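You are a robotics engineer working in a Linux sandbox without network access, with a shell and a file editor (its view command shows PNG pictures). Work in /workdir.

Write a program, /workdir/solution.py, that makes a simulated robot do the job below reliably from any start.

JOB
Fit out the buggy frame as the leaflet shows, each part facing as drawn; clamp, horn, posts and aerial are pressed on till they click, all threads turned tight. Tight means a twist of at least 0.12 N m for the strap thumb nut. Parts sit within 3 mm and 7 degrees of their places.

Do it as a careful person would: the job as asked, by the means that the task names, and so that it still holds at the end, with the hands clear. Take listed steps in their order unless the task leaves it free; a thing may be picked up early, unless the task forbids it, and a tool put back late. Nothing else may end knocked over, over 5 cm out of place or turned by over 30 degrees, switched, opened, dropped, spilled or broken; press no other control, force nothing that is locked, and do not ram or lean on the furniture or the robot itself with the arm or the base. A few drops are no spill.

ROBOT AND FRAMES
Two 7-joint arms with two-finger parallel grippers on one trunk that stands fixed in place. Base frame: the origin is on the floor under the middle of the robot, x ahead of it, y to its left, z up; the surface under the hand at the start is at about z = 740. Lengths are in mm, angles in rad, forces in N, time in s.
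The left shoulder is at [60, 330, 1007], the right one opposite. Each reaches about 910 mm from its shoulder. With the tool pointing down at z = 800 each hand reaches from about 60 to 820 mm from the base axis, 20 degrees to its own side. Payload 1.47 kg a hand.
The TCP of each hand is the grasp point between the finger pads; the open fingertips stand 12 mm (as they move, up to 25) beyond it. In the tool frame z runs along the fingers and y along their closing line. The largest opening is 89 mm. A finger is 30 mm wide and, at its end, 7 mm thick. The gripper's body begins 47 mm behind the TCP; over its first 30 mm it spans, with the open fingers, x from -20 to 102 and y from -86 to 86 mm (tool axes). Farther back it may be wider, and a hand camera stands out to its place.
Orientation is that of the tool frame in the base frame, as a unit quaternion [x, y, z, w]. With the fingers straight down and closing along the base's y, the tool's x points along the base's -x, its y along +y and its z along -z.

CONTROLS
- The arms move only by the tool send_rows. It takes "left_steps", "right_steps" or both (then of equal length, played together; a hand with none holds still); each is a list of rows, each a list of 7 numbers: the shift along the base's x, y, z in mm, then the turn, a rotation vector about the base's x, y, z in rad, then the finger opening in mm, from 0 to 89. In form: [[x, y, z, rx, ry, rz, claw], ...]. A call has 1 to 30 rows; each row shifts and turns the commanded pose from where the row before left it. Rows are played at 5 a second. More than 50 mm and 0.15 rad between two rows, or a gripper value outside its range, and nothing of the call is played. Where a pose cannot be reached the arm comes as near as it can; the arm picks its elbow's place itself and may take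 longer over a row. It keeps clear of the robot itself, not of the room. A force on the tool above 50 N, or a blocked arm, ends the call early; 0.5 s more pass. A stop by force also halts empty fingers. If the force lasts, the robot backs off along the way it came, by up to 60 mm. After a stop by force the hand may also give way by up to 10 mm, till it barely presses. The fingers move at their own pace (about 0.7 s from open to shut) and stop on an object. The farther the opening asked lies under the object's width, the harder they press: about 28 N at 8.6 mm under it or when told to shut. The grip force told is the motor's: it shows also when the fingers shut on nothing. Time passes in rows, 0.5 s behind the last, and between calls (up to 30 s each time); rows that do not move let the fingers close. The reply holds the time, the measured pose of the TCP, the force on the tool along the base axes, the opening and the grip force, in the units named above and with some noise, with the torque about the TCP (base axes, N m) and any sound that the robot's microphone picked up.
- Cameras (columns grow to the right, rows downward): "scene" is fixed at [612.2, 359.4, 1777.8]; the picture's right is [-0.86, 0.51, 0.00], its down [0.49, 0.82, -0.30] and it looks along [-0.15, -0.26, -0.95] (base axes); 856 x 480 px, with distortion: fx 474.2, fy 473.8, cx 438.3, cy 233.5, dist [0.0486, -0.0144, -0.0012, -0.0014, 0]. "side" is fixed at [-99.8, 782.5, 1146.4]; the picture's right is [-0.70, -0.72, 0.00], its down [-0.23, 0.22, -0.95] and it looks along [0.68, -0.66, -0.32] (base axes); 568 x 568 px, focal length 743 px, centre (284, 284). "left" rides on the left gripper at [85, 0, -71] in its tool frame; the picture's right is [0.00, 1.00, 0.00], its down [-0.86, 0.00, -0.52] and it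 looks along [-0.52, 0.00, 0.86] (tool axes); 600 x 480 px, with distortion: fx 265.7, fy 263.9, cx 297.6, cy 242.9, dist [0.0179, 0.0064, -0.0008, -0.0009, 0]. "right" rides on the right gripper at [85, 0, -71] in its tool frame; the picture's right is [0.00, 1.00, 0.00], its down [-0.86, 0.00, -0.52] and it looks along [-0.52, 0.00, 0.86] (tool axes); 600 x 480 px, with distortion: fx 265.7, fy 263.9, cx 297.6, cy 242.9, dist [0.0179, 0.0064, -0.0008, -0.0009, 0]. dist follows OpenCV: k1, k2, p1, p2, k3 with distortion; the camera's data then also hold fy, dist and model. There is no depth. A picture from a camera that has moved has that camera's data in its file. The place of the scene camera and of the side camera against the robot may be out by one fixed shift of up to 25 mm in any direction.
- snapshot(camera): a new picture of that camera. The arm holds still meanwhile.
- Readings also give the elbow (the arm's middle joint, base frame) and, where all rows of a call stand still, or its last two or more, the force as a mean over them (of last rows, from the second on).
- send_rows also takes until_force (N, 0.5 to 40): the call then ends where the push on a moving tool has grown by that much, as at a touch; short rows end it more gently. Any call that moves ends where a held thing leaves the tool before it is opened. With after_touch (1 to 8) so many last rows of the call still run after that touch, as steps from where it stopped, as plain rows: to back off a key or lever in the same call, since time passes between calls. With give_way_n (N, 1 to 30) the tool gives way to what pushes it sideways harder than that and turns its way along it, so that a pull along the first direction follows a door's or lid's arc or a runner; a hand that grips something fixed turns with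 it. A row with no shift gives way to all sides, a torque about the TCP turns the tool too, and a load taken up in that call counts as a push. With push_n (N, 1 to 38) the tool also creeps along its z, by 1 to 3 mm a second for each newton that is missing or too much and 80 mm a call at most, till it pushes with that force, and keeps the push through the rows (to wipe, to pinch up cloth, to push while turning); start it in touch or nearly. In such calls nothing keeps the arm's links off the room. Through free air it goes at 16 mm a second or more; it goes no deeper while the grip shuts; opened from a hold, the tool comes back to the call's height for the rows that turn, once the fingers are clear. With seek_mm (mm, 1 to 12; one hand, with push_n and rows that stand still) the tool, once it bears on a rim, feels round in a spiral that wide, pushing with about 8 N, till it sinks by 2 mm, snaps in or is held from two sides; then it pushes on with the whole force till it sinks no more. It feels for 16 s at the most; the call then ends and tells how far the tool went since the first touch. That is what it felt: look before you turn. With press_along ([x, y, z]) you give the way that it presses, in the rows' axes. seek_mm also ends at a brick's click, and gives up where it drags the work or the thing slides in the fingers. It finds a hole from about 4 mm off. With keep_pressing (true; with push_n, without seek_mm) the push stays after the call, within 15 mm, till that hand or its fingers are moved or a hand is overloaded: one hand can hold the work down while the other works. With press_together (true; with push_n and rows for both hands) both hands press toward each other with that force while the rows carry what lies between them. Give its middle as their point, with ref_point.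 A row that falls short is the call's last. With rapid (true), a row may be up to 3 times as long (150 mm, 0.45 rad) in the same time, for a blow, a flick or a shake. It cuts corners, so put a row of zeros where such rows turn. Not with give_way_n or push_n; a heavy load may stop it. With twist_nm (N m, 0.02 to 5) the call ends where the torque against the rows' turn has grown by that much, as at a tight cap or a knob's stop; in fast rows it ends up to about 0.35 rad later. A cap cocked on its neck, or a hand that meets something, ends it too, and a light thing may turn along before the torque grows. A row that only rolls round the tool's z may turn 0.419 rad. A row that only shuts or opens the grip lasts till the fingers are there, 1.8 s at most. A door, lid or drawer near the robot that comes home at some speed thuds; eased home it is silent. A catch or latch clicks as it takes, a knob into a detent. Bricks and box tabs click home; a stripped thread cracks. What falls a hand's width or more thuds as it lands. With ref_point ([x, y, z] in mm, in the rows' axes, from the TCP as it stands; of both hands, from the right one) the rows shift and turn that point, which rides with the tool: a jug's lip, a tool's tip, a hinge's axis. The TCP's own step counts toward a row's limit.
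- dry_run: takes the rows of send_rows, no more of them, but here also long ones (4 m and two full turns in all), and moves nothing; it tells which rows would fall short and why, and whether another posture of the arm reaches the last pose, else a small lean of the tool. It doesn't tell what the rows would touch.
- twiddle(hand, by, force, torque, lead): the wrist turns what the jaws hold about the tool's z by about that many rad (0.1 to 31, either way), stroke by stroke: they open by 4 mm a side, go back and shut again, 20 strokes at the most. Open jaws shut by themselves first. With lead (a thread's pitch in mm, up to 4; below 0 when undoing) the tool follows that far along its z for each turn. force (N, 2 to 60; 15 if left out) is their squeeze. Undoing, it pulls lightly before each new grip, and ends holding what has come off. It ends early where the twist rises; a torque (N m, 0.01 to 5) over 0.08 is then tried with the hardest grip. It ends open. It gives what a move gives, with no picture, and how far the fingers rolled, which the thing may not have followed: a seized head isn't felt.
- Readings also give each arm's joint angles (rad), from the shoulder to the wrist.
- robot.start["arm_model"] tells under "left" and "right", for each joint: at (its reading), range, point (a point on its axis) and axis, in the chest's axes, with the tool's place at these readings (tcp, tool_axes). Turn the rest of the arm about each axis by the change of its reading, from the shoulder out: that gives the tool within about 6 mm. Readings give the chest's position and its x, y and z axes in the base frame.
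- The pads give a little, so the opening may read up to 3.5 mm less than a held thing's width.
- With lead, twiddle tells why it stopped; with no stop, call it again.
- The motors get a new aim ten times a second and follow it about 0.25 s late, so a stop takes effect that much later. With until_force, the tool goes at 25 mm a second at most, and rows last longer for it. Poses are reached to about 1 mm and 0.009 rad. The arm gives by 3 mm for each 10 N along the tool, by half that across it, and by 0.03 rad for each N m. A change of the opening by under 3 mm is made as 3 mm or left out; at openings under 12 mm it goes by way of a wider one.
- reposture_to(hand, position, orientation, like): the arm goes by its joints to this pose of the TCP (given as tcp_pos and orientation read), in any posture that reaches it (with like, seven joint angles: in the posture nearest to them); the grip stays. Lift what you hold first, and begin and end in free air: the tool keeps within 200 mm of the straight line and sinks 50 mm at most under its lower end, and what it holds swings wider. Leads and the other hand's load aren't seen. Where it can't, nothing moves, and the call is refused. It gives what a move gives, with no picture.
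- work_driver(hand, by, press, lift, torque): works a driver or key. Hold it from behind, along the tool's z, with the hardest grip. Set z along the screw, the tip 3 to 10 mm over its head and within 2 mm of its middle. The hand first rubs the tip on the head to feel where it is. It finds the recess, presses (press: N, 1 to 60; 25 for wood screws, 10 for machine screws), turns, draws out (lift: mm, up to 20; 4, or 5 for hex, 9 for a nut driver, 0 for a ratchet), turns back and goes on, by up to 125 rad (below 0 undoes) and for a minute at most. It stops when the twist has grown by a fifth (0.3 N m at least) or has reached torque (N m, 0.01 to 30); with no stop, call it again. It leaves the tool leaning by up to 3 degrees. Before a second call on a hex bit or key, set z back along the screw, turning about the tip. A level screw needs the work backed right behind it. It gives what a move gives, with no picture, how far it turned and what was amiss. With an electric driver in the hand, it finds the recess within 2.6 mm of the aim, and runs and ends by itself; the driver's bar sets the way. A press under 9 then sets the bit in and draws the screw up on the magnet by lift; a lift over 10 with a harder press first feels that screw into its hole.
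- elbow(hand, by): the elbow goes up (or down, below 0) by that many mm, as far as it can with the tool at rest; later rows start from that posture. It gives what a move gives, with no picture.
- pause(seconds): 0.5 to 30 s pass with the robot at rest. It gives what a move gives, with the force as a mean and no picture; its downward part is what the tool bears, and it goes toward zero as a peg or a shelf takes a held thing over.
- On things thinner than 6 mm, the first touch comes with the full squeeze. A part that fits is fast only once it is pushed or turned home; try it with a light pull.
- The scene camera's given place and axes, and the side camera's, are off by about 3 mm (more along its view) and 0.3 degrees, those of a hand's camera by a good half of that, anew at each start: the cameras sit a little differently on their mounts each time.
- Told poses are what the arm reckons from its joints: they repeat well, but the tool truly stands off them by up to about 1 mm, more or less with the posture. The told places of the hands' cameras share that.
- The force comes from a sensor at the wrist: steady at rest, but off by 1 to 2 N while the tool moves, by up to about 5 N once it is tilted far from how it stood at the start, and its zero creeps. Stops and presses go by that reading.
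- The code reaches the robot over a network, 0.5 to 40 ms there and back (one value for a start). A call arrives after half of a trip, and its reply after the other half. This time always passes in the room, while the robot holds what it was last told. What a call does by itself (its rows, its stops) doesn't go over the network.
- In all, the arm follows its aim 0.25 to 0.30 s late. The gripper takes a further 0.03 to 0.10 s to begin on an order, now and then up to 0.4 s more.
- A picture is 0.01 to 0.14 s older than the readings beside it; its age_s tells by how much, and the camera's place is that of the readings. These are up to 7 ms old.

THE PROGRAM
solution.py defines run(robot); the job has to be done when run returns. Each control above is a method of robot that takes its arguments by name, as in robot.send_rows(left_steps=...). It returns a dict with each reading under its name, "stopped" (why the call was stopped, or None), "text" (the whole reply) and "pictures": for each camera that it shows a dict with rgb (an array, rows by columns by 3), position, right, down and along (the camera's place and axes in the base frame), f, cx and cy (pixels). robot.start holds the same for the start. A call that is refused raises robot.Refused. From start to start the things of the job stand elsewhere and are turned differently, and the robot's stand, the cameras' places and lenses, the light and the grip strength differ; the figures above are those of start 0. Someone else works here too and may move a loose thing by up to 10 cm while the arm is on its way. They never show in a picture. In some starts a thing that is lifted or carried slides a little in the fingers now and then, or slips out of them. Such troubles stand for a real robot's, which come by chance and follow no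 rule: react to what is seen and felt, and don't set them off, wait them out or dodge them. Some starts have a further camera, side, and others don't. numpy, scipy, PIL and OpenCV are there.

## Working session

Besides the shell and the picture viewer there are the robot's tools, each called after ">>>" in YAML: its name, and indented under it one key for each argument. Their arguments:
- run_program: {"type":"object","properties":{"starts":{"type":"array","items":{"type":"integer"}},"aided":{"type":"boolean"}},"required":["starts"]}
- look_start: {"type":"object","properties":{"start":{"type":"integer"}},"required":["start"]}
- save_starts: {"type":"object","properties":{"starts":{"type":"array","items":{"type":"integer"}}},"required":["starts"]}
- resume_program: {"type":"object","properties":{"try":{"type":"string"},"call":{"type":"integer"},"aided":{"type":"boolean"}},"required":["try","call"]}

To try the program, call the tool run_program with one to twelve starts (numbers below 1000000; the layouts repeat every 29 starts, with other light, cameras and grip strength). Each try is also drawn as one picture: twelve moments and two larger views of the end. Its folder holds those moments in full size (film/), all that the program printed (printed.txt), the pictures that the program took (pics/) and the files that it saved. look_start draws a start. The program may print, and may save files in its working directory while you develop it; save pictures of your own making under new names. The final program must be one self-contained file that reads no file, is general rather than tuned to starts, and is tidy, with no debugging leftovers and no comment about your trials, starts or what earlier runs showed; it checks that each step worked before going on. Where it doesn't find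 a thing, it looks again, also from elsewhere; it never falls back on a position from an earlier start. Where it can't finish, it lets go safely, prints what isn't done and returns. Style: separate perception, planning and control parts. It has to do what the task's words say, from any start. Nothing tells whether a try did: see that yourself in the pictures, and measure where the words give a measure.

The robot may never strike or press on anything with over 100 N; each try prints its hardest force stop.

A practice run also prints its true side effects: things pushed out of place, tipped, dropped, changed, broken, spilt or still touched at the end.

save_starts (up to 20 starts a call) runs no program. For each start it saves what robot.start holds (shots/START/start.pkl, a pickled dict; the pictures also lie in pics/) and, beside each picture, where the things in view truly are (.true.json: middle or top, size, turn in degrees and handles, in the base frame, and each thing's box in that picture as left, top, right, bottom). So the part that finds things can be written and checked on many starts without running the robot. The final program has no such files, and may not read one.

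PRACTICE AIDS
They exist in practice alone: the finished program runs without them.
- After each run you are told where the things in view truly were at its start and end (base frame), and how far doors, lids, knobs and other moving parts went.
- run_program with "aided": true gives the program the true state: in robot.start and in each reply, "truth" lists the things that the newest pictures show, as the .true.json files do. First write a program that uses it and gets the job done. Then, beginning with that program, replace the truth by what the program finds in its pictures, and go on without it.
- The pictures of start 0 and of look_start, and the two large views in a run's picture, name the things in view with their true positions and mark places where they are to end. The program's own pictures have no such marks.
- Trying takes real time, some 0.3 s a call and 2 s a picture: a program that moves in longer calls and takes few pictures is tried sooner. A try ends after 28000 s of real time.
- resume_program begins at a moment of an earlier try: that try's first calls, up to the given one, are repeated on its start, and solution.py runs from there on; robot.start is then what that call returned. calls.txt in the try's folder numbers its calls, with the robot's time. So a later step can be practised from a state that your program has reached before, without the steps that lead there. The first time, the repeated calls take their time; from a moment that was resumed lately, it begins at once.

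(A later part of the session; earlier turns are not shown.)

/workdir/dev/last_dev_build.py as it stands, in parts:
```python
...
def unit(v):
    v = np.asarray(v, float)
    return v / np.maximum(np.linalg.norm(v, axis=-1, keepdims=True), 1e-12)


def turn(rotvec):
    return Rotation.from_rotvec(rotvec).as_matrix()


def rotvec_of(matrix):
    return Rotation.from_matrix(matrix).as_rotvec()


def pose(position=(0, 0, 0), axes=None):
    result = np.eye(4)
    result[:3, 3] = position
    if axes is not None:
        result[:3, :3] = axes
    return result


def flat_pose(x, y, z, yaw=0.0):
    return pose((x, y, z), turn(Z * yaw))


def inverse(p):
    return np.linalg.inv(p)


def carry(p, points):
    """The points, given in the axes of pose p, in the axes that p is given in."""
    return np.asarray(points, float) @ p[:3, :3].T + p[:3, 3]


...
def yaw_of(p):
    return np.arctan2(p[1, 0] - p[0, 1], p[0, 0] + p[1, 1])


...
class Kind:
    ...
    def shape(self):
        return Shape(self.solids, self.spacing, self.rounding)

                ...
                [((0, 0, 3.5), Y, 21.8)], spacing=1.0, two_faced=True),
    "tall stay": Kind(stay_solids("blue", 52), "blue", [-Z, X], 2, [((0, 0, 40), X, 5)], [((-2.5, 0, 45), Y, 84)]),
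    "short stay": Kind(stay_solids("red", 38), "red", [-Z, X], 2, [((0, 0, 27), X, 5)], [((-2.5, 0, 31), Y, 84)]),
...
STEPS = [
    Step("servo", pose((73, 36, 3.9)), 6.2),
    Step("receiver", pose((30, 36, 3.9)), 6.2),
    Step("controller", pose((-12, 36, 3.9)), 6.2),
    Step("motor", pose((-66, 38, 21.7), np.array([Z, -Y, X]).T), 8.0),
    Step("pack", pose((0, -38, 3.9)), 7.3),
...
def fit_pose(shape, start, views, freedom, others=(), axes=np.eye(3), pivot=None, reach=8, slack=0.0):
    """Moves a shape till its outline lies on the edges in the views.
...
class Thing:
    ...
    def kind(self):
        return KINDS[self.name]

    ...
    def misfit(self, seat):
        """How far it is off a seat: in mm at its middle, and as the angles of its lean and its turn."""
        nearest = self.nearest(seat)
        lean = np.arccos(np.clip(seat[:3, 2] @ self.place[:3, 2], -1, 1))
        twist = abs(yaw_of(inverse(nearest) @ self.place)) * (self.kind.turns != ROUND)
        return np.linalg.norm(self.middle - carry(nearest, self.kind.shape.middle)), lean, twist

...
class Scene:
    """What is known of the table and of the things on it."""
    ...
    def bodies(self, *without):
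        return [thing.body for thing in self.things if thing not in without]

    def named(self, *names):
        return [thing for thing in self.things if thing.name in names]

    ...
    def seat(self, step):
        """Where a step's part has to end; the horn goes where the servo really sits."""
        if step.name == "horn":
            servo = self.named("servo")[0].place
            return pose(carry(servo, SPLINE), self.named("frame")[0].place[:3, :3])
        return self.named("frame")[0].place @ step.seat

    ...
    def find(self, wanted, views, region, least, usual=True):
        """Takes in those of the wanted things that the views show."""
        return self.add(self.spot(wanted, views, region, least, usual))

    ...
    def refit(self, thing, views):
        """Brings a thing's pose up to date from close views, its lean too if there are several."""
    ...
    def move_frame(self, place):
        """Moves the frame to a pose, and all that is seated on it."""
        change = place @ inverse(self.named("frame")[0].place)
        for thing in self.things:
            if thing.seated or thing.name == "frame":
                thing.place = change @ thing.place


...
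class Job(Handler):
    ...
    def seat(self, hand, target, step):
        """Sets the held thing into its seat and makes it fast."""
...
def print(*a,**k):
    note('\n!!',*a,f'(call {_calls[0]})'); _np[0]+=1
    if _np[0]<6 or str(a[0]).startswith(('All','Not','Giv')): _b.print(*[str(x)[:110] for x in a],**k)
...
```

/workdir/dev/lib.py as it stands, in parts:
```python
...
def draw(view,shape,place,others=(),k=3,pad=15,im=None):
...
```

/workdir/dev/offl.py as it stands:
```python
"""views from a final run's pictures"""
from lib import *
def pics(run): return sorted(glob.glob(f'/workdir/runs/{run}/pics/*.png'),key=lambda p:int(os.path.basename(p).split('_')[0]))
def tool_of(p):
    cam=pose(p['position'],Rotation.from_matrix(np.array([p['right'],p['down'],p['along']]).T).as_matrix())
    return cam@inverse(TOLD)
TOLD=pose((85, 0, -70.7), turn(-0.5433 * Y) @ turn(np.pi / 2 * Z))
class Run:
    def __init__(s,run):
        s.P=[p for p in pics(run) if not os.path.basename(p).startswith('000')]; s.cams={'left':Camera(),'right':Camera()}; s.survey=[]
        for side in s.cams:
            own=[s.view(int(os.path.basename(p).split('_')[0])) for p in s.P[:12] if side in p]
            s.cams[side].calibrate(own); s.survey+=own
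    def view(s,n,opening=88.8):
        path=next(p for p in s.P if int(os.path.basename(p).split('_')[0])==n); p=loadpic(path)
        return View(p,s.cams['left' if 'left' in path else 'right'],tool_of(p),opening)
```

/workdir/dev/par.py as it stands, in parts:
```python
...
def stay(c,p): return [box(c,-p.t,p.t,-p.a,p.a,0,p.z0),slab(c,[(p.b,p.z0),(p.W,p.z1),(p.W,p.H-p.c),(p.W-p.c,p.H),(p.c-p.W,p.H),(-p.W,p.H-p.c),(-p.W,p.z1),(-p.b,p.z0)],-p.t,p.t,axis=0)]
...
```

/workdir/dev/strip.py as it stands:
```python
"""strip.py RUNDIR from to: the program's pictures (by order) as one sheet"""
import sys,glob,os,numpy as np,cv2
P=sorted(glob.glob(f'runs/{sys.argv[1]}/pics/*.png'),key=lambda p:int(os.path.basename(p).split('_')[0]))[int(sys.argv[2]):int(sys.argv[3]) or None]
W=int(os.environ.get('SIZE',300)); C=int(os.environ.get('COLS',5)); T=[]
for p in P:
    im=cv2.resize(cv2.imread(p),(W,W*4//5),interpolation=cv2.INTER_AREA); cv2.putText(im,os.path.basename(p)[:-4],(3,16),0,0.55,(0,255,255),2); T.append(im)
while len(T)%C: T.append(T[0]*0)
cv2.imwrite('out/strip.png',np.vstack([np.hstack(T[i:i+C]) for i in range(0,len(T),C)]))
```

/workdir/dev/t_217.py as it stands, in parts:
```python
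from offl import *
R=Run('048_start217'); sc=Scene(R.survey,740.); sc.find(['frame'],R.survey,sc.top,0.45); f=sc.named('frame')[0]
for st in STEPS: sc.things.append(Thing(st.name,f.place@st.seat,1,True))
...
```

```bash
cd /workdir; python3 - <<'EOF'
import json,glob,os
P=sorted(glob.glob('/workdir/runs/048_start211/pics/*.png'),key=lambda p:int(os.path.basename(p).split('_')[0]))
print([ (i,os.path.basename(p)[:-4]) for i,p in enumerate(P) if i%10==0])
EOF
SIZE=300 COLS=6 python3 dev/strip.py 048_start211 52 88
```

```text
[(0, '000_scene'), (10, '024_right'), (20, '063_right'), (30, '117_right'), (40, '160_right'), (50, '204_right'), (60, '256_right'), (70, '312_right'), (80, '480_right'), (90, '639_right'), (100, '679_right'), (110, '711_right'), (120, '742_right'), (130, '773_right')]
```

View /workdir/out/strip.png

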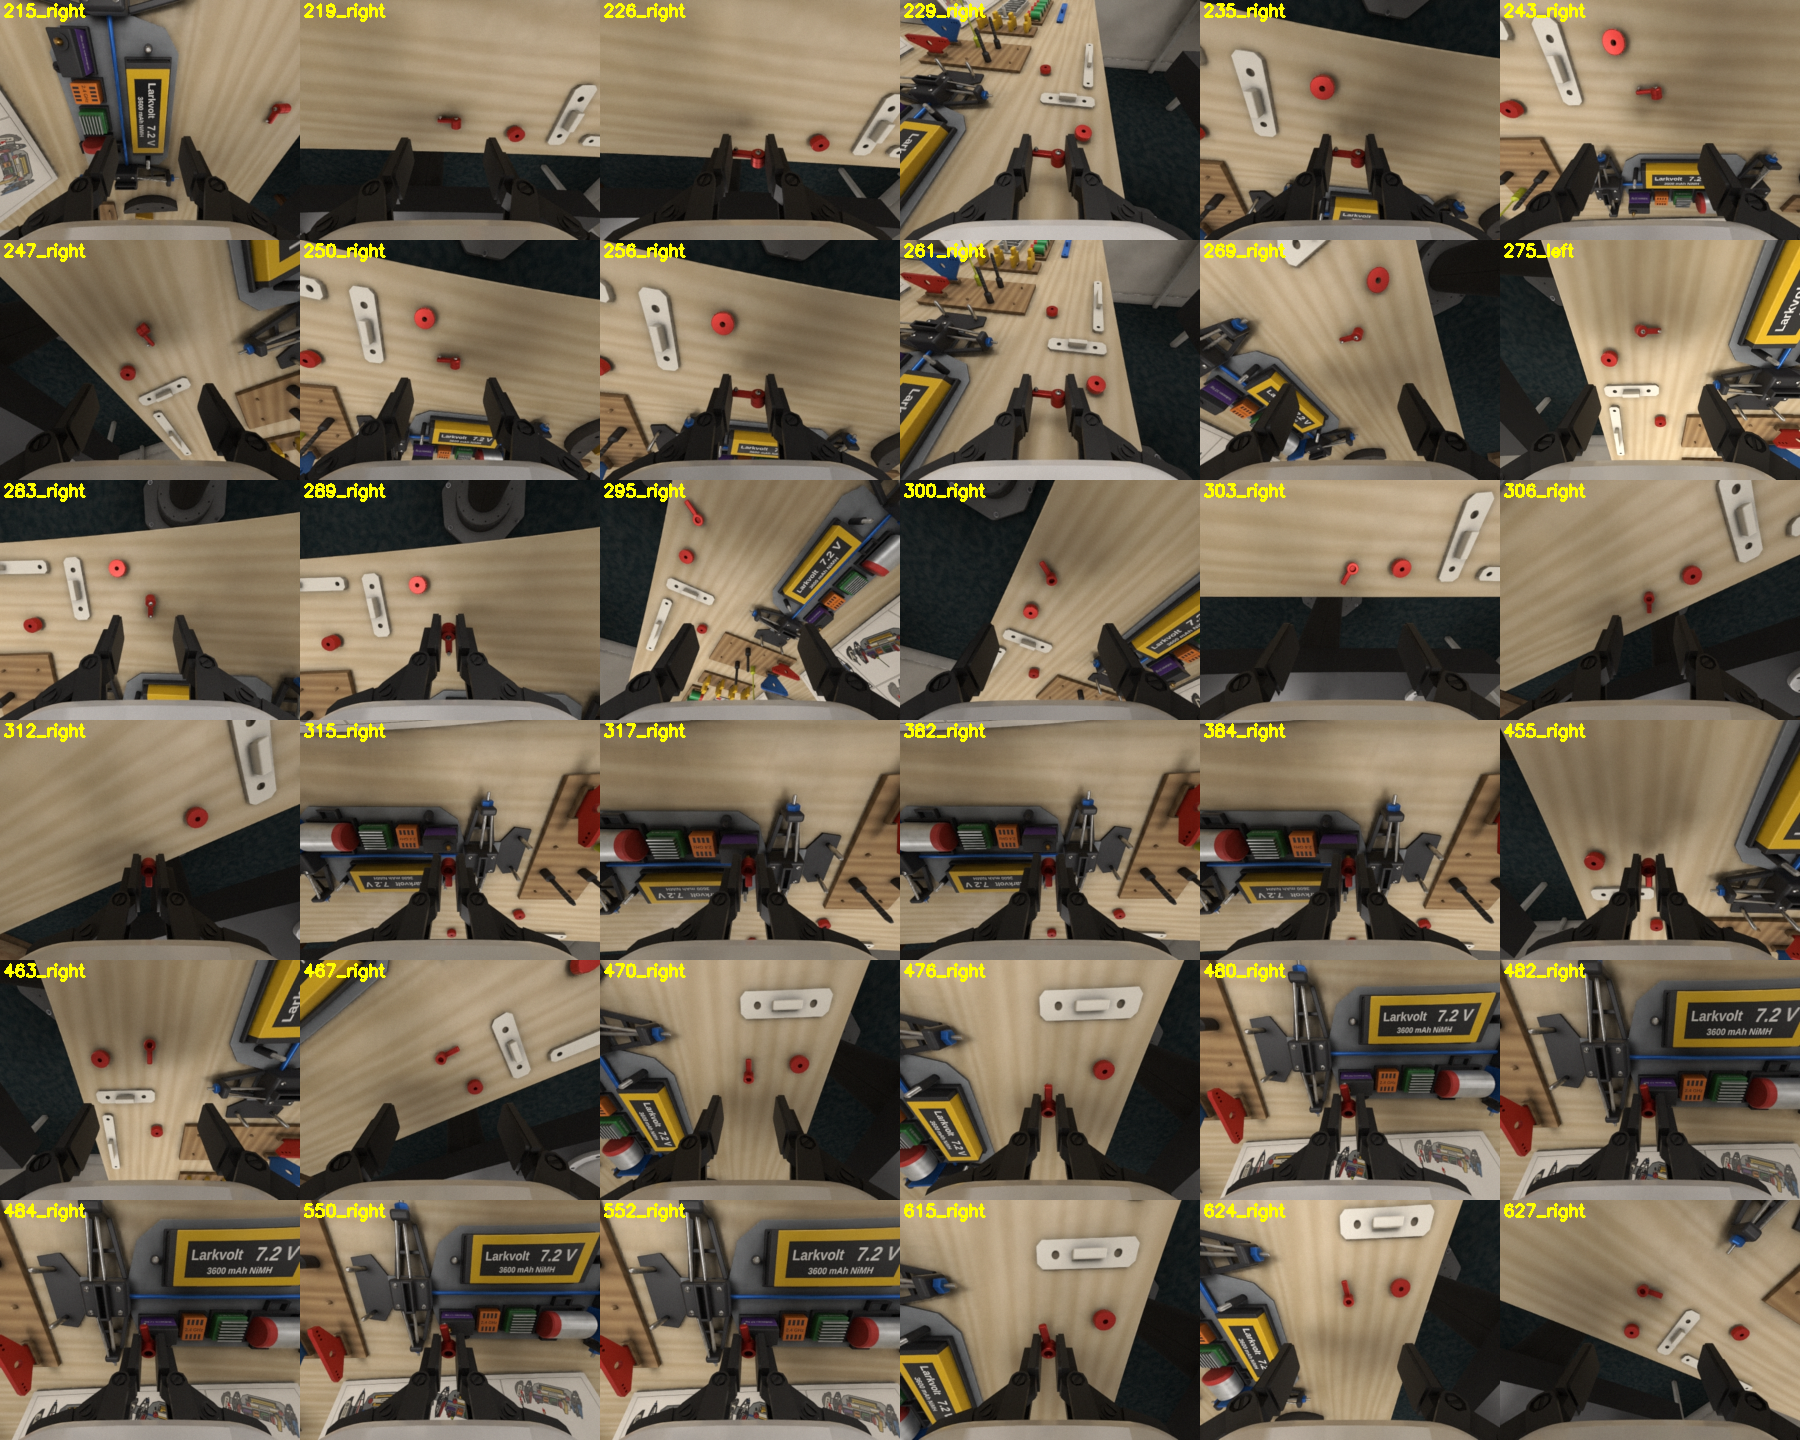

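```bash
cd /workdir; cat > dev/t_217b.py <<'EOF'
from offl import *
R=Run('048_start217'); sc=Scene(R.survey,740.); sc.find(['frame'],R.survey,sc.top,0.45); f=sc.named('frame')[0]
for st in STEPS: sc.things.append(Thing(st.name,f.place@st.seat,1,True))
P0=f.place.copy(); T=[]
for n in (543,631,690,710,713,720,727,738):
    V=R.view(n); out=[]
    for dx in (0,-6,-12,-18):
        sc.move_frame(P0@pose((dx,0,0)))
        fit=fit_pose(f.kind.shape,f.place,[V],3*np.array([1,1,.2,.001,.001,.006]),[V.gripper+sc.bodies(f)],reach=15)
        out.append(((inverse(P0)@fit.place)[:2,3].round(1).tolist(),round(np.degrees(yaw_of(inverse(P0)@fit.place)),1),round(fit.share,2)))
    print(n,out)
sc.move_frame(P0)
for n in (713,720):
    V=R.view(n); im=draw(V,f.kind.shape,f.place,V.gripper,k=600); T.append(cv2.copyMakeBorder(im,0,600-im.shape[0],0,600-im.shape[1],0))
Z2=[]
for n,c in ((283,(301,250)),(303,(300,182)),(306,(298,244)),(470,(297,220))):
    im=cv2.imread(f'/workdir/runs/048_start211/pics/{n}_right.png'); Z2.append(cv2.resize(im[c[1]-36:c[1]+36,c[0]-36:c[0]+36],(300,300),interpolation=cv2.INTER_CUBIC))
cv2.imwrite('/workdir/out/z.png',np.vstack([np.hstack(T),np.hstack(Z2)]))
EOF
cd dev; export OMP_NUM_THREADS=1 OPENBLAS_NUM_THREADS=1; timeout 300 python3 t_217b.py 2>&1 | sed 's/np.float64//g'
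```

```text
543 [([0.4, -2.1], (-0.8), (0.45)), ([-8.3, -2.0], (-1.0), (0.61)), ([-8.4, -2.0], (-1.0), (0.65)), ([-17.2, -1.9], (-0.9), (0.44))]
631 [([3.8, -1.3], (-0.9), (0.19)), ([-7.4, -2.2], (-0.5), (0.62)), ([-7.5, -2.3], (-0.4), (0.58)), ([-8.2, -1.9], (-0.4), (0.33))]
690 [([-6.8, 1.6], (-0.8), 0.0), ([-6.6, -1.1], (-0.4), (0.36)), ([-7.1, -0.5], (-0.6), (0.18)), ([-17.0, -0.8], (-0.2), (0.06))]
710 [([-5.7, -2.0], (-1.1), (0.66)), ([-6.4, -2.0], (-1.1), (0.6)), ([-6.4, -2.0], (-1.1), (0.57)), ([-19.8, -1.7], (-1.1), (0.49))]
713 [([3.0, -2.8], (-1.0), (0.61)), ([-8.0, -2.6], (-1.0), (0.7)), ([-8.1, -2.6], (-1.0), (0.68)), ([-15.9, -2.5], (-1.0), (0.56))]
720 [([-0.4, -2.5], (-0.9), (0.58)), ([-8.8, -2.3], (-0.9), (0.73)), ([-8.8, -2.3], (-0.9), (0.76)), ([-17.8, -2.2], (-0.9), (0.57))]
727 [([-7.7, -2.9], (-0.7), (0.52)), ([-8.2, -2.7], (-0.8), (0.59)), ([-8.4, -2.6], (-0.8), (0.69)), ([-15.3, -2.7], (-0.7), (0.45))]
738 [([-0.3, -2.8], (-0.8), (0.5)), ([-7.6, -2.6], (-0.8), (0.67)), ([-7.6, -2.6], (-0.8), (0.76)), ([-14.8, -2.6], (-0.8), (0.54))]
```

View /workdir/out/z.png

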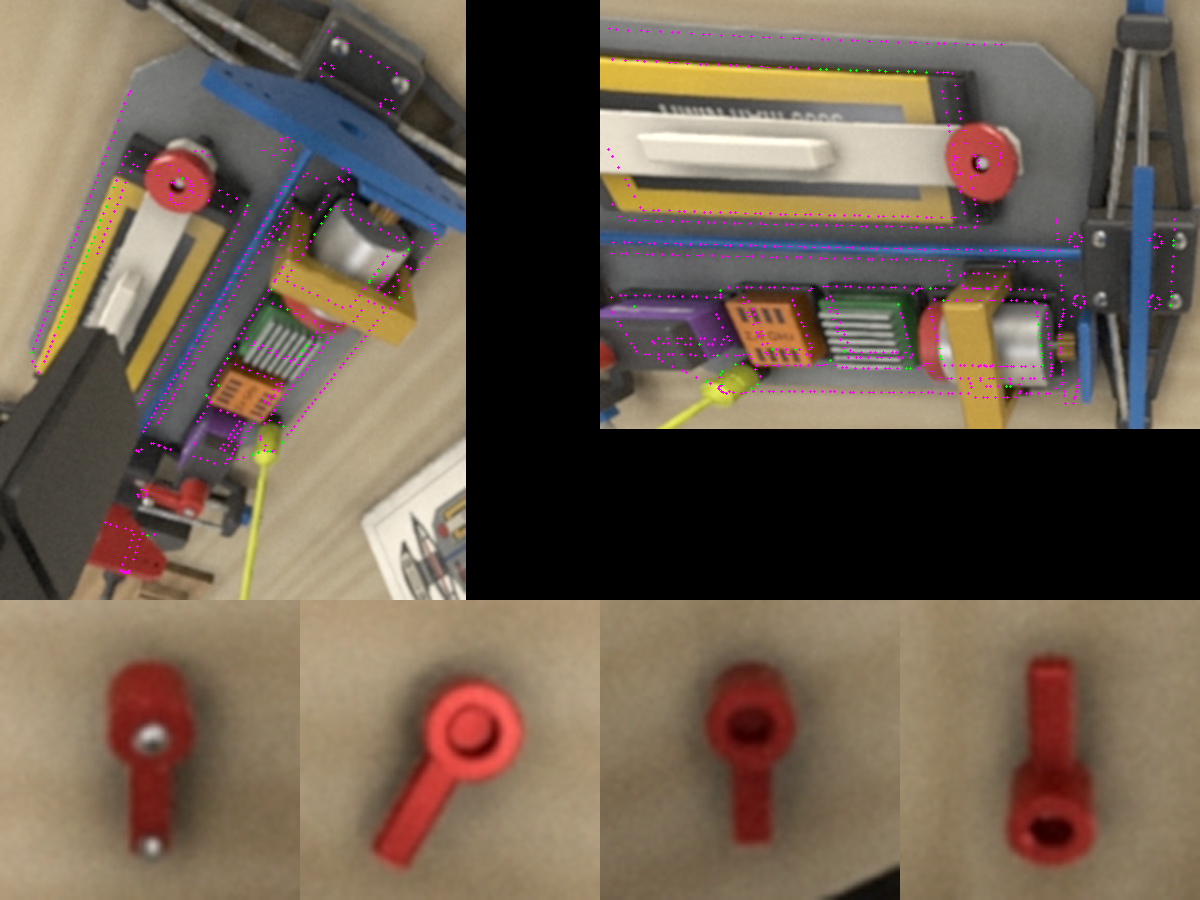

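```bash
cd /workdir; cat > dev/t_217c.py <<'EOF'
from offl import *
R=Run('048_start217'); sc=Scene(R.survey,740.); sc.find(['frame'],R.survey,sc.top,0.45); f=sc.named('frame')[0]
for st in STEPS: sc.things.append(Thing(st.name,f.place@st.seat,1,True))
P0=f.place.copy(); sc.move_frame(P0@flat_pose(-7.5,-2.3,0,np.radians(-0.5)))
names=[int(os.path.basename(p).split('_')[0]) for p in R.P]
print([n for n in names if 670<n<760])
def step(n,i,play,op=88.8):
    V=R.view(n,op); near=sc.seat(STEPS[i])[:3,3]
    fit=fit_pose(f.kind.shape,f.place,[V],play*np.array([1,1,.2,.001,.001,.006]),[V.gripper+sc.bodies(f)],pivot=carry(inverse(f.place),near),reach=int(3+4*play))
    if fit.share>0.3: sc.move_frame(fit.place)
    d=inverse(P0)@f.place
    print(n,play,d[:3,3].round(1),np.degrees(rotvec_of(d[:3,:3])).round(1),round(fit.share,2))
step(710,16,3,15)
for n in (713,716): step(n,12,3)
for n in (738,): step(n,12,3)
rng=np.random.default_rng(0); V=R.view(713)
for k in range(12):
    sc.move_frame(P0@pose(np.array([-7,-2.3,0])+rng.normal(size=3)*(1.2,.7,.7),turn(np.radians([0,0,-.9])+rng.normal(size=3)*(.002,.002,.004)))); print((inverse(P0)@f.place)[:3,3].round(1),end=' -> '); step(713,12,3)
EOF
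cd dev; export OMP_NUM_THREADS=1 OPENBLAS_NUM_THREADS=1; timeout 300 python3 t_217c.py 2>&1 | sed 's/np.float64//g'; cd ..; SIZE=300 COLS=6 python3 dev/strip.py 048_start217 116 134
```

```text
[681, 684, 690, 693, 695, 710, 713, 716, 720, 724, 727, 738, 741, 744, 747, 751]
710 3 [-6.5 -2.  -0.7] [ 0.  -0.  -1.1] 0.65
713 3 [-6.4 -2.5 -0.5] [-0.  -0.1 -1. ] 0.75
716 3 [-8.4 -2.  -0.5] [-0.1 -0.1 -1. ] 0.56
738 3 [-7.4 -2.7 -0.5] [-0.1 -0.1 -0.9] 0.61
[-6.8 -2.4  0.4] -> 713 3 [-8.2 -2.5  0.2] [-0.  -0.1 -1. ] 0.76
[-5.4 -1.6 -0.5] -> 713 3 [-6.4 -2.6 -0.4] [-0.2 -0.1 -1. ] 0.71
[-9.8 -2.5 -0.9] -> 713 3 [-7.7 -2.5 -0.4] [-0.1 -0.1 -0.9] 0.74
[-6.5 -1.6 -0.1] -> 713 3 [-8.  -2.6  0.1] [ 0.1 -0.1 -1. ] 0.75
[-5.9 -2.2 -0.5] -> 713 3 [-7.7 -2.5 -0.3] [-0.2 -0.1 -0.9] 0.76
[-8.2 -2.4 -0.1] -> 713 3 [-8.2 -2.5  0. ] [ 0.  -0.  -0.9] 0.75
[-7.8 -2.4  0.5] -> 713 3 [-8.2 -2.5  0.4] [ 0.1 -0.1 -1. ] 0.76
[-5.4 -1.8  0.2] -> 713 3 [-6.5 -2.6 -0.1] [-0.1  0.2 -1. ] 0.74
[-4.8 -1.4  0.3] -> 713 3 [-6.5 -2.6 -0.1] [-0.1  0.  -1.1] 0.75
[-8.5 -2.   0.3] -> 713 3 [-8.1 -2.5  0.2] [ 0.  -0.1 -1. ] 0.78
[-7.5 -3.1  1.2] -> 713 3 [-8.5 -2.5  0.5] [-0.1  0.1 -1. ] 0.76
[-5.1 -1.4  0.4] -> 713 3 [-8.1 -2.6  0.1] [-0.3  0.  -1. ] 0.73
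```

View /workdir/out/strip.png

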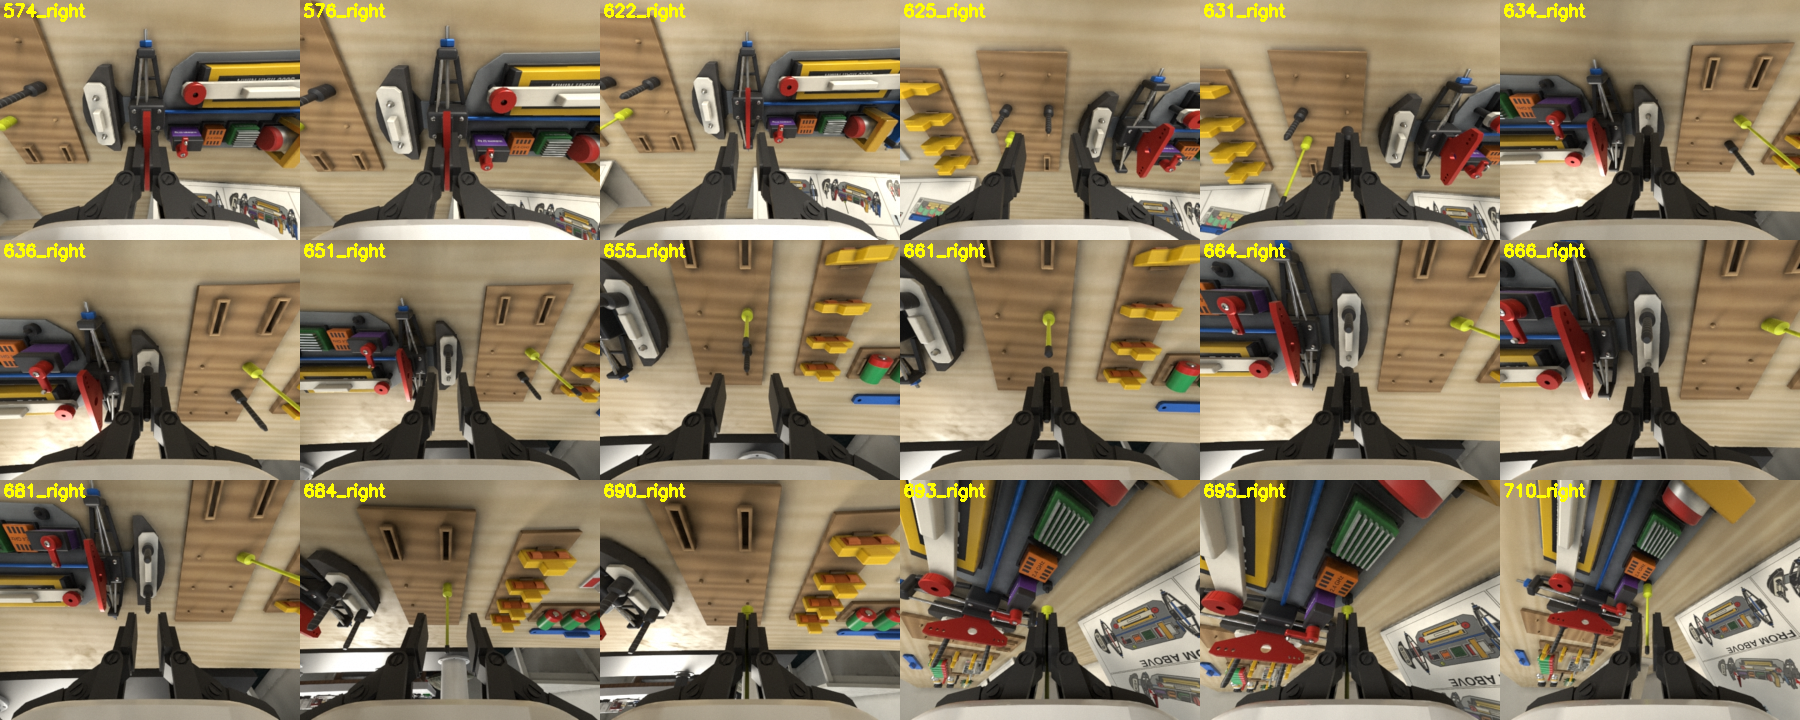

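```bash
cd /workdir; cat > dev/t_217d.py <<'EOF'
from offl import *
R=Run('048_start217'); sc=Scene(R.survey,740.); sc.find(['frame'],R.survey,sc.top,0.45); f=sc.named('frame')[0]
for st in STEPS: sc.things.append(Thing(st.name,f.place@st.seat,1,True))
P0=f.place.copy(); sc.move_frame(P0@flat_pose(-8,-2.5,0,np.radians(-0.9))); stay=sc.named('tall stay')[0]; seat=sc.seat(STEPS[12])
for n in (713,716,720,724,738,741,744,747):
    V=R.view(n); pt=V.eye+170*V.tool[:3,:3]@unit((-0.35,0,1)); print(n,(carry(inverse(seat),pt)-stay.kind.shape.middle).round(1))
for group in ([713],[713,716],[720,724],[727],[738],[738,741],[744,747]):
    V=[R.view(n) for n in group]
    stay.place=seat; ok=sc.refit(stay,V); off,lean,tw=stay.misfit(seat)
    print(group,ok,round(stay.score,2),(inverse(seat)@stay.place)[:3,2:].T.round(2).tolist(),round(off,1),round(np.degrees(lean),1),round(np.degrees(tw),1))
EOF
cd dev; export OMP_NUM_THREADS=1 OPENBLAS_NUM_THREADS=1; timeout 300 python3 t_217d.py 2>&1 | sed 's/np.float64//g'; cd ..; grep -h -B0 -A2 "<<state16" runs/04[0-3]_start*/log.txt runs/03*_start*/log.txt | grep seated | cut -c1-150 | tail -50
```

```text
713 [ 1.6  0.8 -0.9]
716 [-0.9  0.5 -0.1]
720 [-0.2  0.5 -1.1]
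724 [-1.4  1.7 -0.3]
738 [ 2.2  0.3 -0.5]
741 [ 5.  -0.9 -1.3]
744 [ 2.1 -1.1 -1.2]
747 [ 2.6 -1.  -0.3]
[713] True 0.84 [[-0.0, 0.0, 1.0], [-0.8, 0.59, 0.0]] 1.0 0.0 0.0
[713, 716] True 0.77 [[0.0, 0.0, 1.0], [-0.76, 0.77, -0.01]] 1.1 0.0 0.0
[720, 724] True 0.91 [[-0.0, -0.0, 1.0], [-1.02, 0.54, -0.02]] 1.2 0.0 0.1
[727] True 0.9 [[0.0, -0.0, 1.0], [-1.01, 1.78, 0.03]] 2.0 0.0 0.2
[738] True 0.89 [[0.0, -0.0, 1.0], [5.54, -1.45, 0.0]] 5.7 0.0 0.3
[738, 741] True 0.79 [[0.12, -0.01, 0.99], [-0.95, -0.31, -0.44]] 2.4 7.2 0.2
[744, 747] True 0.85 [[0.13, -0.0, 0.99], [-2.03, -0.28, -1.56]] 2.2 7.3 0.1
#137 frame 0.66 -0.7 0.4 -0.4 | -0.0 -0.0 0.0; seated 0.94 -0.5 0.7 -0.1 | 0.1 -0.0 -0.1; TRUE [ 0.5 -0.4 -0.4] tilt 0/0 yaw -90.0/-90
#138 frame 0.76 0.3 -0.8 0.0 | 0.1 -0.0 0.0; seated 0.91 0.2 0.3 -0.1 | 0.0 0.0 -0.1; TRUE [-0.6 -0.2 -0.5] tilt 0/0 yaw -90.0/-90
#134 frame 0.55 -0.1 0.9 -0.0 | 0.0 0.0 0.1; seated 0.81 0.2 0.2 -0.0 | 0.0 -0.0 -0.5; TRUE [-0.1  0.2 -0.2] tilt 0/0 yaw 87.0/-93
#135 frame 0.72 -0.2 -0.9 -0.2 | -0.0 -0.0 0.0; seated 0.91 -0.1 -0.1 -0.1 | 0.0 -0.0 -0.3; TRUE [ 0.6  0.3 -0.4] tilt 0/0 yaw 87.0/-93
#185 frame 0.69 0.0 0.2 -0.6 | 0.1 -0.1 -0.1; seated 0.86 0.0 1.8 -0.0 | -0.1 -0.0 -0.0; TRUE [0.2 1.6 1.1] tilt 0/0 yaw 90.0/-90
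#186 frame 0.55 0.1 0.9 0.8 | 0.0 0.0 0.3; seated 0.92 -0.5 0.1 0.0 | -0.0 -0.0 -0.6; TRUE [0.3 0.4 2. ] tilt 0/1 yaw -90.0/-90
#148 frame 0.76 -0.6 1.5 -0.2 | 0.0 0.0 0.1; seated 0.90 -0.2 0.1 0.0 | 0.0 -0.0 0.6; TRUE [-0.2 -0.4 -0.2] tilt 0/0 yaw 90.0/-90
#149 frame 0.65 0.7 -1.3 0.4 | 0.0 0.0 0.1; seated 0.94 -0.6 0.8 0.0 | 0.0 -0.0 -0.0; TRUE [-0.3  0.1  0.2] tilt 0/0 yaw -91.0/-91
#118 frame 0.79/322 0.5 1.6 -0.1 | 0.0 0.1 -0.0; seated 0.86/0 -0.5 0.3 -0.0 | -0.0 -0.0 -0.1; TRUE [-0.3  0.3 -0.2] tilt 0/0 yaw -89.0/-90
#119 frame 0.53/426 0.5 -1.2 0.2 | -0.0 0.0 0.1; seated 0.97/0 0.1 -0.1 -0.0 | -0.0 0.0 0.3; TRUE [-0.8  0.8  0.2] tilt 0/0 yaw 91.0/-89
#159 frame 0.71/394 -0.5 1.3 -0.2 | -0.0 -0.0 -0.0; seated 0.95/0 0.1 -0.0 -0.1 | 0.1 -0.0 0.1; TRUE [-0.  0. -1.] tilt 0/0 yaw 91.0/-89
#160 frame 0.79/345 1.4 -0.6 -0.1 | -0.1 -0.0 0.1; seated 0.95/0 -0.2 -0.1 -0.0 | 0.0 -0.0 -0.0; TRUE [-0.1 -0.3 -0.6] tilt 0/0 yaw 91.0/-89
#138 frame 0.76/332 -0.7 0.2 0.1 | 0.0 -0.1 0.2; seated 0.93/0 -0.2 1.0 -0.1 | 0.0 -0.0 -0.1; TRUE [-0.6 -0.3  0.2] tilt 0/0 yaw -90.0/-90
#139 frame 0.82/332 -0.3 -0.7 -0.2 | 0.1 -0.0 -0.1; seated 0.93/0 -0.4 -0.0 -0.1 | 0.0 -0.0 0.0; TRUE [-0.4  0.5 -0. ] tilt 0/0 yaw -90.0/-90
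#161 frame 0.69/363 1.1 0.9 -0.2 | 0.1 -0.0 -0.3; seated 0.62/0 -0.1 -0.7 0.0 | 0.0 -0.0 -0.3; TRUE [0.2 0.1 1. ] tilt 0/0 yaw -92.0/-92
#162 frame 0.50/460 -0.2 -0.6 0.3 | 0.0 -0.0 0.0; seated 0.63/0 0.3 -0.6 -0.0 | 0.0 -0.0 -0.8; TRUE [ 0.3 -0.4 -0.2] tilt 0/0 yaw 88.0/-92
#129 frame 0.75/396 0.3 0.7 -0.1 | 0.0 -0.0 -0.2; seated 0.71/0 -0.5 0.2 -0.0 | -0.0 0.0 0.1; TRUE [ 0.4  0.2 -0.1] tilt 0/0 yaw -91.0/-91
#130 frame 0.64/424 0.0 -0.4 -0.3 | -0.1 0.1 0.0; seated 0.75/0 0.2 -0.4 -0.0 | 0.0 0.0 -0.0; TRUE [ 0.2  0.2 -0.2] tilt 0/0 yaw 89.0/-91
#131 frame 0.67/329 0.2 0.4 -0.1 | -0.0 0.0 0.0; seated 0.78/0 0.1 1.5 0.0 | 0.0 0.0 -0.1; TRUE [ 0.1 -0.   0.4] tilt 0/0 yaw 90.0/-90
#132 frame 0.44/336 -0.6 0.6 0.3 | 0.0 0.0 0.1; seated 0.90/0 -0.0 -0.1 -0.0 | -0.0 0.0 -0.4; TRUE [ 0.4 -0.   0.1] tilt 0/0 yaw 89.0/-90
#134 frame 0.66/453 -0.5 0.9 0.0 | 0.0 -0.0 0.2; seated 0.88/0 0.0 0.1 0.0 | 0.0 -0.0 -0.1; TRUE [0.  0.4 0.5] tilt 0/0 yaw 90.0/-90
#135 frame 0.78/336 -0.1 -1.3 0.0 | 0.0 -0.0 -0.1; seated 0.90/0 -0.4 0.7 0.0 | 0.0 0.0 -0.4; TRUE [-0.3  0.1  0.3] tilt 0/0 yaw -91.0/-91
#139 frame 0.73/349 0.7 0.2 0.1 | -0.1 0.1 -0.0; seated 0.86/0 0.5 0.5 -0.0 | -0.0 0.0 0.0; TRUE [-2.   1.5 -0.5] tilt 0/0 yaw 89.0/-91
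#140 frame 0.52/442 -0.4 0.1 -0.3 | -0.1 0.0 -0.1; seated 0.97/0 0.2 0.0 -0.1 | -0.0 0.0 0.1; TRUE [-0.2  0.8 -0.4] tilt 0/0 yaw -91.0/-91
#252 frame 0.66/545 -0.8 0.6 0.1 | -0.0 0.0 0.2; seated 0.95/0 -0.2 0.6 -0.1 | 0.1 -0.0 0.3; TRUE [ 0.1 -0.1  0. ] tilt 0/0 yaw -91.0/-91
#546 frame 0.77/313 0.2 1.6 -0.2 | -0.1 0.0 0.1; seated 0.86/0 -0.0 0.1 -0.0 | -0.0 0.0 0.4; TRUE [0.6 0.3 0.4] tilt 0/0 yaw 78.0/-102
#547 frame 0.60/536 0.0 -0.1 0.0 | -0.0 0.0 0.0; seated 0.95/0 -0.5 -0.2 -0.1 | -0.0 0.0 -0.0; TRUE [ 0.3  0.1 -0.2] tilt 0/0 yaw -102.0/-102
#407 frame 0.62/317 -0.9 -0.0 0.2 | 0.0 -0.0 0.2; seated 0.74/0 0.6 0.8 -0.1 | 0.0 0.0 0.0; TRUE [ 0.2 -0.6 -0.9] tilt 0/0 yaw -91.0/-91
#408 frame 0.72/365 0.3 -0.5 -0.3 | -0.1 0.0 -0.1; seated 0.93/0 -0.7 0.3 -0.1 | 0.0 0.0 -0.4; TRUE [-0.2 -0.6 -0.9] tilt 0/0 yaw -91.0/-91
#462 frame 0.60/464 -0.7 0.9 -0.2 | 0.0 -0.0 0.2; seated 0.86/0 -0.4 0.3 0.0 | 0.0 -0.0 -0.1; TRUE [ 0.  -0.8 -1.4] tilt 0/0 yaw 89.0/-91
#463 frame 0.72/364 0.6 -2.1 0.3 | -0.0 -0.0 -0.1; seated 0.90/0 -0.5 0.7 0.0 | -0.0 -0.0 -0.1; TRUE [-0.4 -1.  -0.9] tilt 0/0 yaw -90.0/-91
#330 frame 0.81/349 1.0 0.8 0.2 | -0.1 0.0 -0.3; seated 0.85/0 0.0 0.3 0.1 | 0.1 -0.0 0.2; TRUE [ 0.6 -0.1  0.4] tilt 0/0 yaw 93.0/-87
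#458 frame 0.69/408 -0.5 0.7 -0.2 | -0.1 -0.0 -0.0; seated 0.95/0 0.1 0.7 -0.1 | 0.1 -0.0 0.2; TRUE [-0.6 -0.2  0.2] tilt 0/0 yaw 90.0/-90
#459 frame 0.77/351 0.7 -1.2 0.0 | 0.0 -0.0 0.2; seated 0.91/0 -0.6 0.1 0.0 | 0.0 -0.0 0.0; TRUE [-0.1 -0.5 -0.3] tilt 0/0 yaw 90.0/-90
#132 frame 0.60/447 -1.1 0.6 0.0 | -0.0 -0.0 0.1; seated 0.76/0 -0.6 -0.1 0.0 | 0.0 0.0 0.0; TRUE [ 0.1 -0.5  0.1] tilt 0/0 yaw -91.0/-91
#133 frame 0.59/394 0.4 -0.9 -0.1 | 0.0 -0.0 0.2; seated 0.90/0 -0.0 -0.3 -0.0 | 0.0 -0.0 -0.1; TRUE [ 0.5 -0.4 -0.8] tilt 0/0 yaw -91.0/-91
#121 frame 0.70/340 0.1 -0.4 0.1 | -0.0 -0.0 0.1; seated 0.89/0 -0.0 0.6 -0.1 | 0.0 0.0 -0.0; TRUE [ 0.4 -0.5 -0.2] tilt 0/0 yaw 90.0/-90
#122 frame 0.76/319 -0.6 -0.1 -0.1 | 0.0 -0.0 0.0; seated 0.95/0 -0.4 0.5 -0.1 | 0.0 -0.0 -0.1; TRUE [ 0.3 -0.3 -0.3] tilt 0/0 yaw 89.0/-90
#138 frame 0.81/322 0.0 0.6 0.1 | -0.0 0.0 -0.2; seated 0.83/0 0.2 0.1 0.0 | -0.0 -0.0 0.4; TRUE [ 0.3 -0.3 -0.3] tilt 0/0 yaw -90.0/-90
#139 frame 0.52/418 0.7 -0.7 -0.1 | -0.1 0.0 -0.1; seated 0.96/0 -0.2 -0.1 -0.1 | -0.0 0.0 0.0; TRUE [-0.1 -0.3 -0.8] tilt 0/0 yaw -90.0/-90
#139 frame 0.66/348 -0.4 -0.0 0.3 | -0.0 -0.1 0.1; seated 0.86/0 0.2 0.7 -0.1 | 0.0 -0.0 -0.3; TRUE [-0.4  0.2  0.4] tilt 0/0 yaw 90.0/-90
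#140 frame 0.73/313 -0.7 -0.2 -0.1 | -0.0 -0.0 -0.1; seated 0.88/0 -0.3 0.2 -0.1 | 0.0 -0.0 0.0; TRUE [-0.6 -0.1 -1. ] tilt 0/0 yaw -90.0/-90
#162 frame 0.53/375 0.1 1.1 -0.2 | -0.0 -0.0 0.0; seated 0.94/0 -0.2 0.2 -0.1 | 0.1 -0.0 -0.4; TRUE [ 0.3 -0.3  0.3] tilt 0/0 yaw -89.0/-89
#163 frame 0.76/361 0.4 -1.0 0.3 | 0.1 0.0 0.0; seated 0.93/0 -0.4 0.6 0.0 | 0.0 -0.0 0.2; TRUE [ 0.1 -0.8 -0.4] tilt 0/0 yaw -88.0/-88
#141 frame 0.69/443 -0.6 0.3 -0.2 | 0.0 -0.0 0.1; seated 0.88/0 -0.5 -0.2 -0.0 | 0.0 -0.0 0.0; TRUE [ 1.2 -0.8  0.2] tilt 0/0 yaw -91.0/-91
#142 frame 0.78/316 0.6 -1.2 0.2 | 0.0 -0.0 0.0; seated 0.90/0 0.0 0.1 0.0 | 0.0 -0.0 -0.0; TRUE [-0.1 -1.   0.2] tilt 0/0 yaw 89.0/-91
#223 frame 0.73/333 -0.1 -0.1 0.3 | -0.0 -0.1 0.0; seated 0.91/0 -0.2 0.7 -0.1 | 0.0 0.0 -0.1; TRUE [ 0.3 -0.2 -0.1] tilt 0/0 yaw -90.0/-90
#224 frame 0.79/355 -0.1 -0.7 -0.4 | -0.0 -0.0 -0.0; seated 0.95/0 0.0 0.6 -0.1 | 0.0 0.0 0.2; TRUE [ 0.4 -0.5 -0.2] tilt 0/0 yaw -90.0/-90
#149 frame 0.73/354 0.7 0.2 -0.4 | -0.0 -0.0 -0.2; seated 0.95/0 0.2 0.7 -0.1 | 0.1 -0.0 0.1; TRUE [ 0.1 -0.3  0.5] tilt 0/0 yaw 90.0/-90
#150 frame 0.78/322 0.0 -0.2 -0.1 | 0.0 -0.0 -0.0; seated 0.91/0 -0.3 0.3 -0.1 | 0.0 -0.0 0.1; TRUE [ 0.6 -0.6 -0.1] tilt 0/0 yaw -90.0/-90
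```

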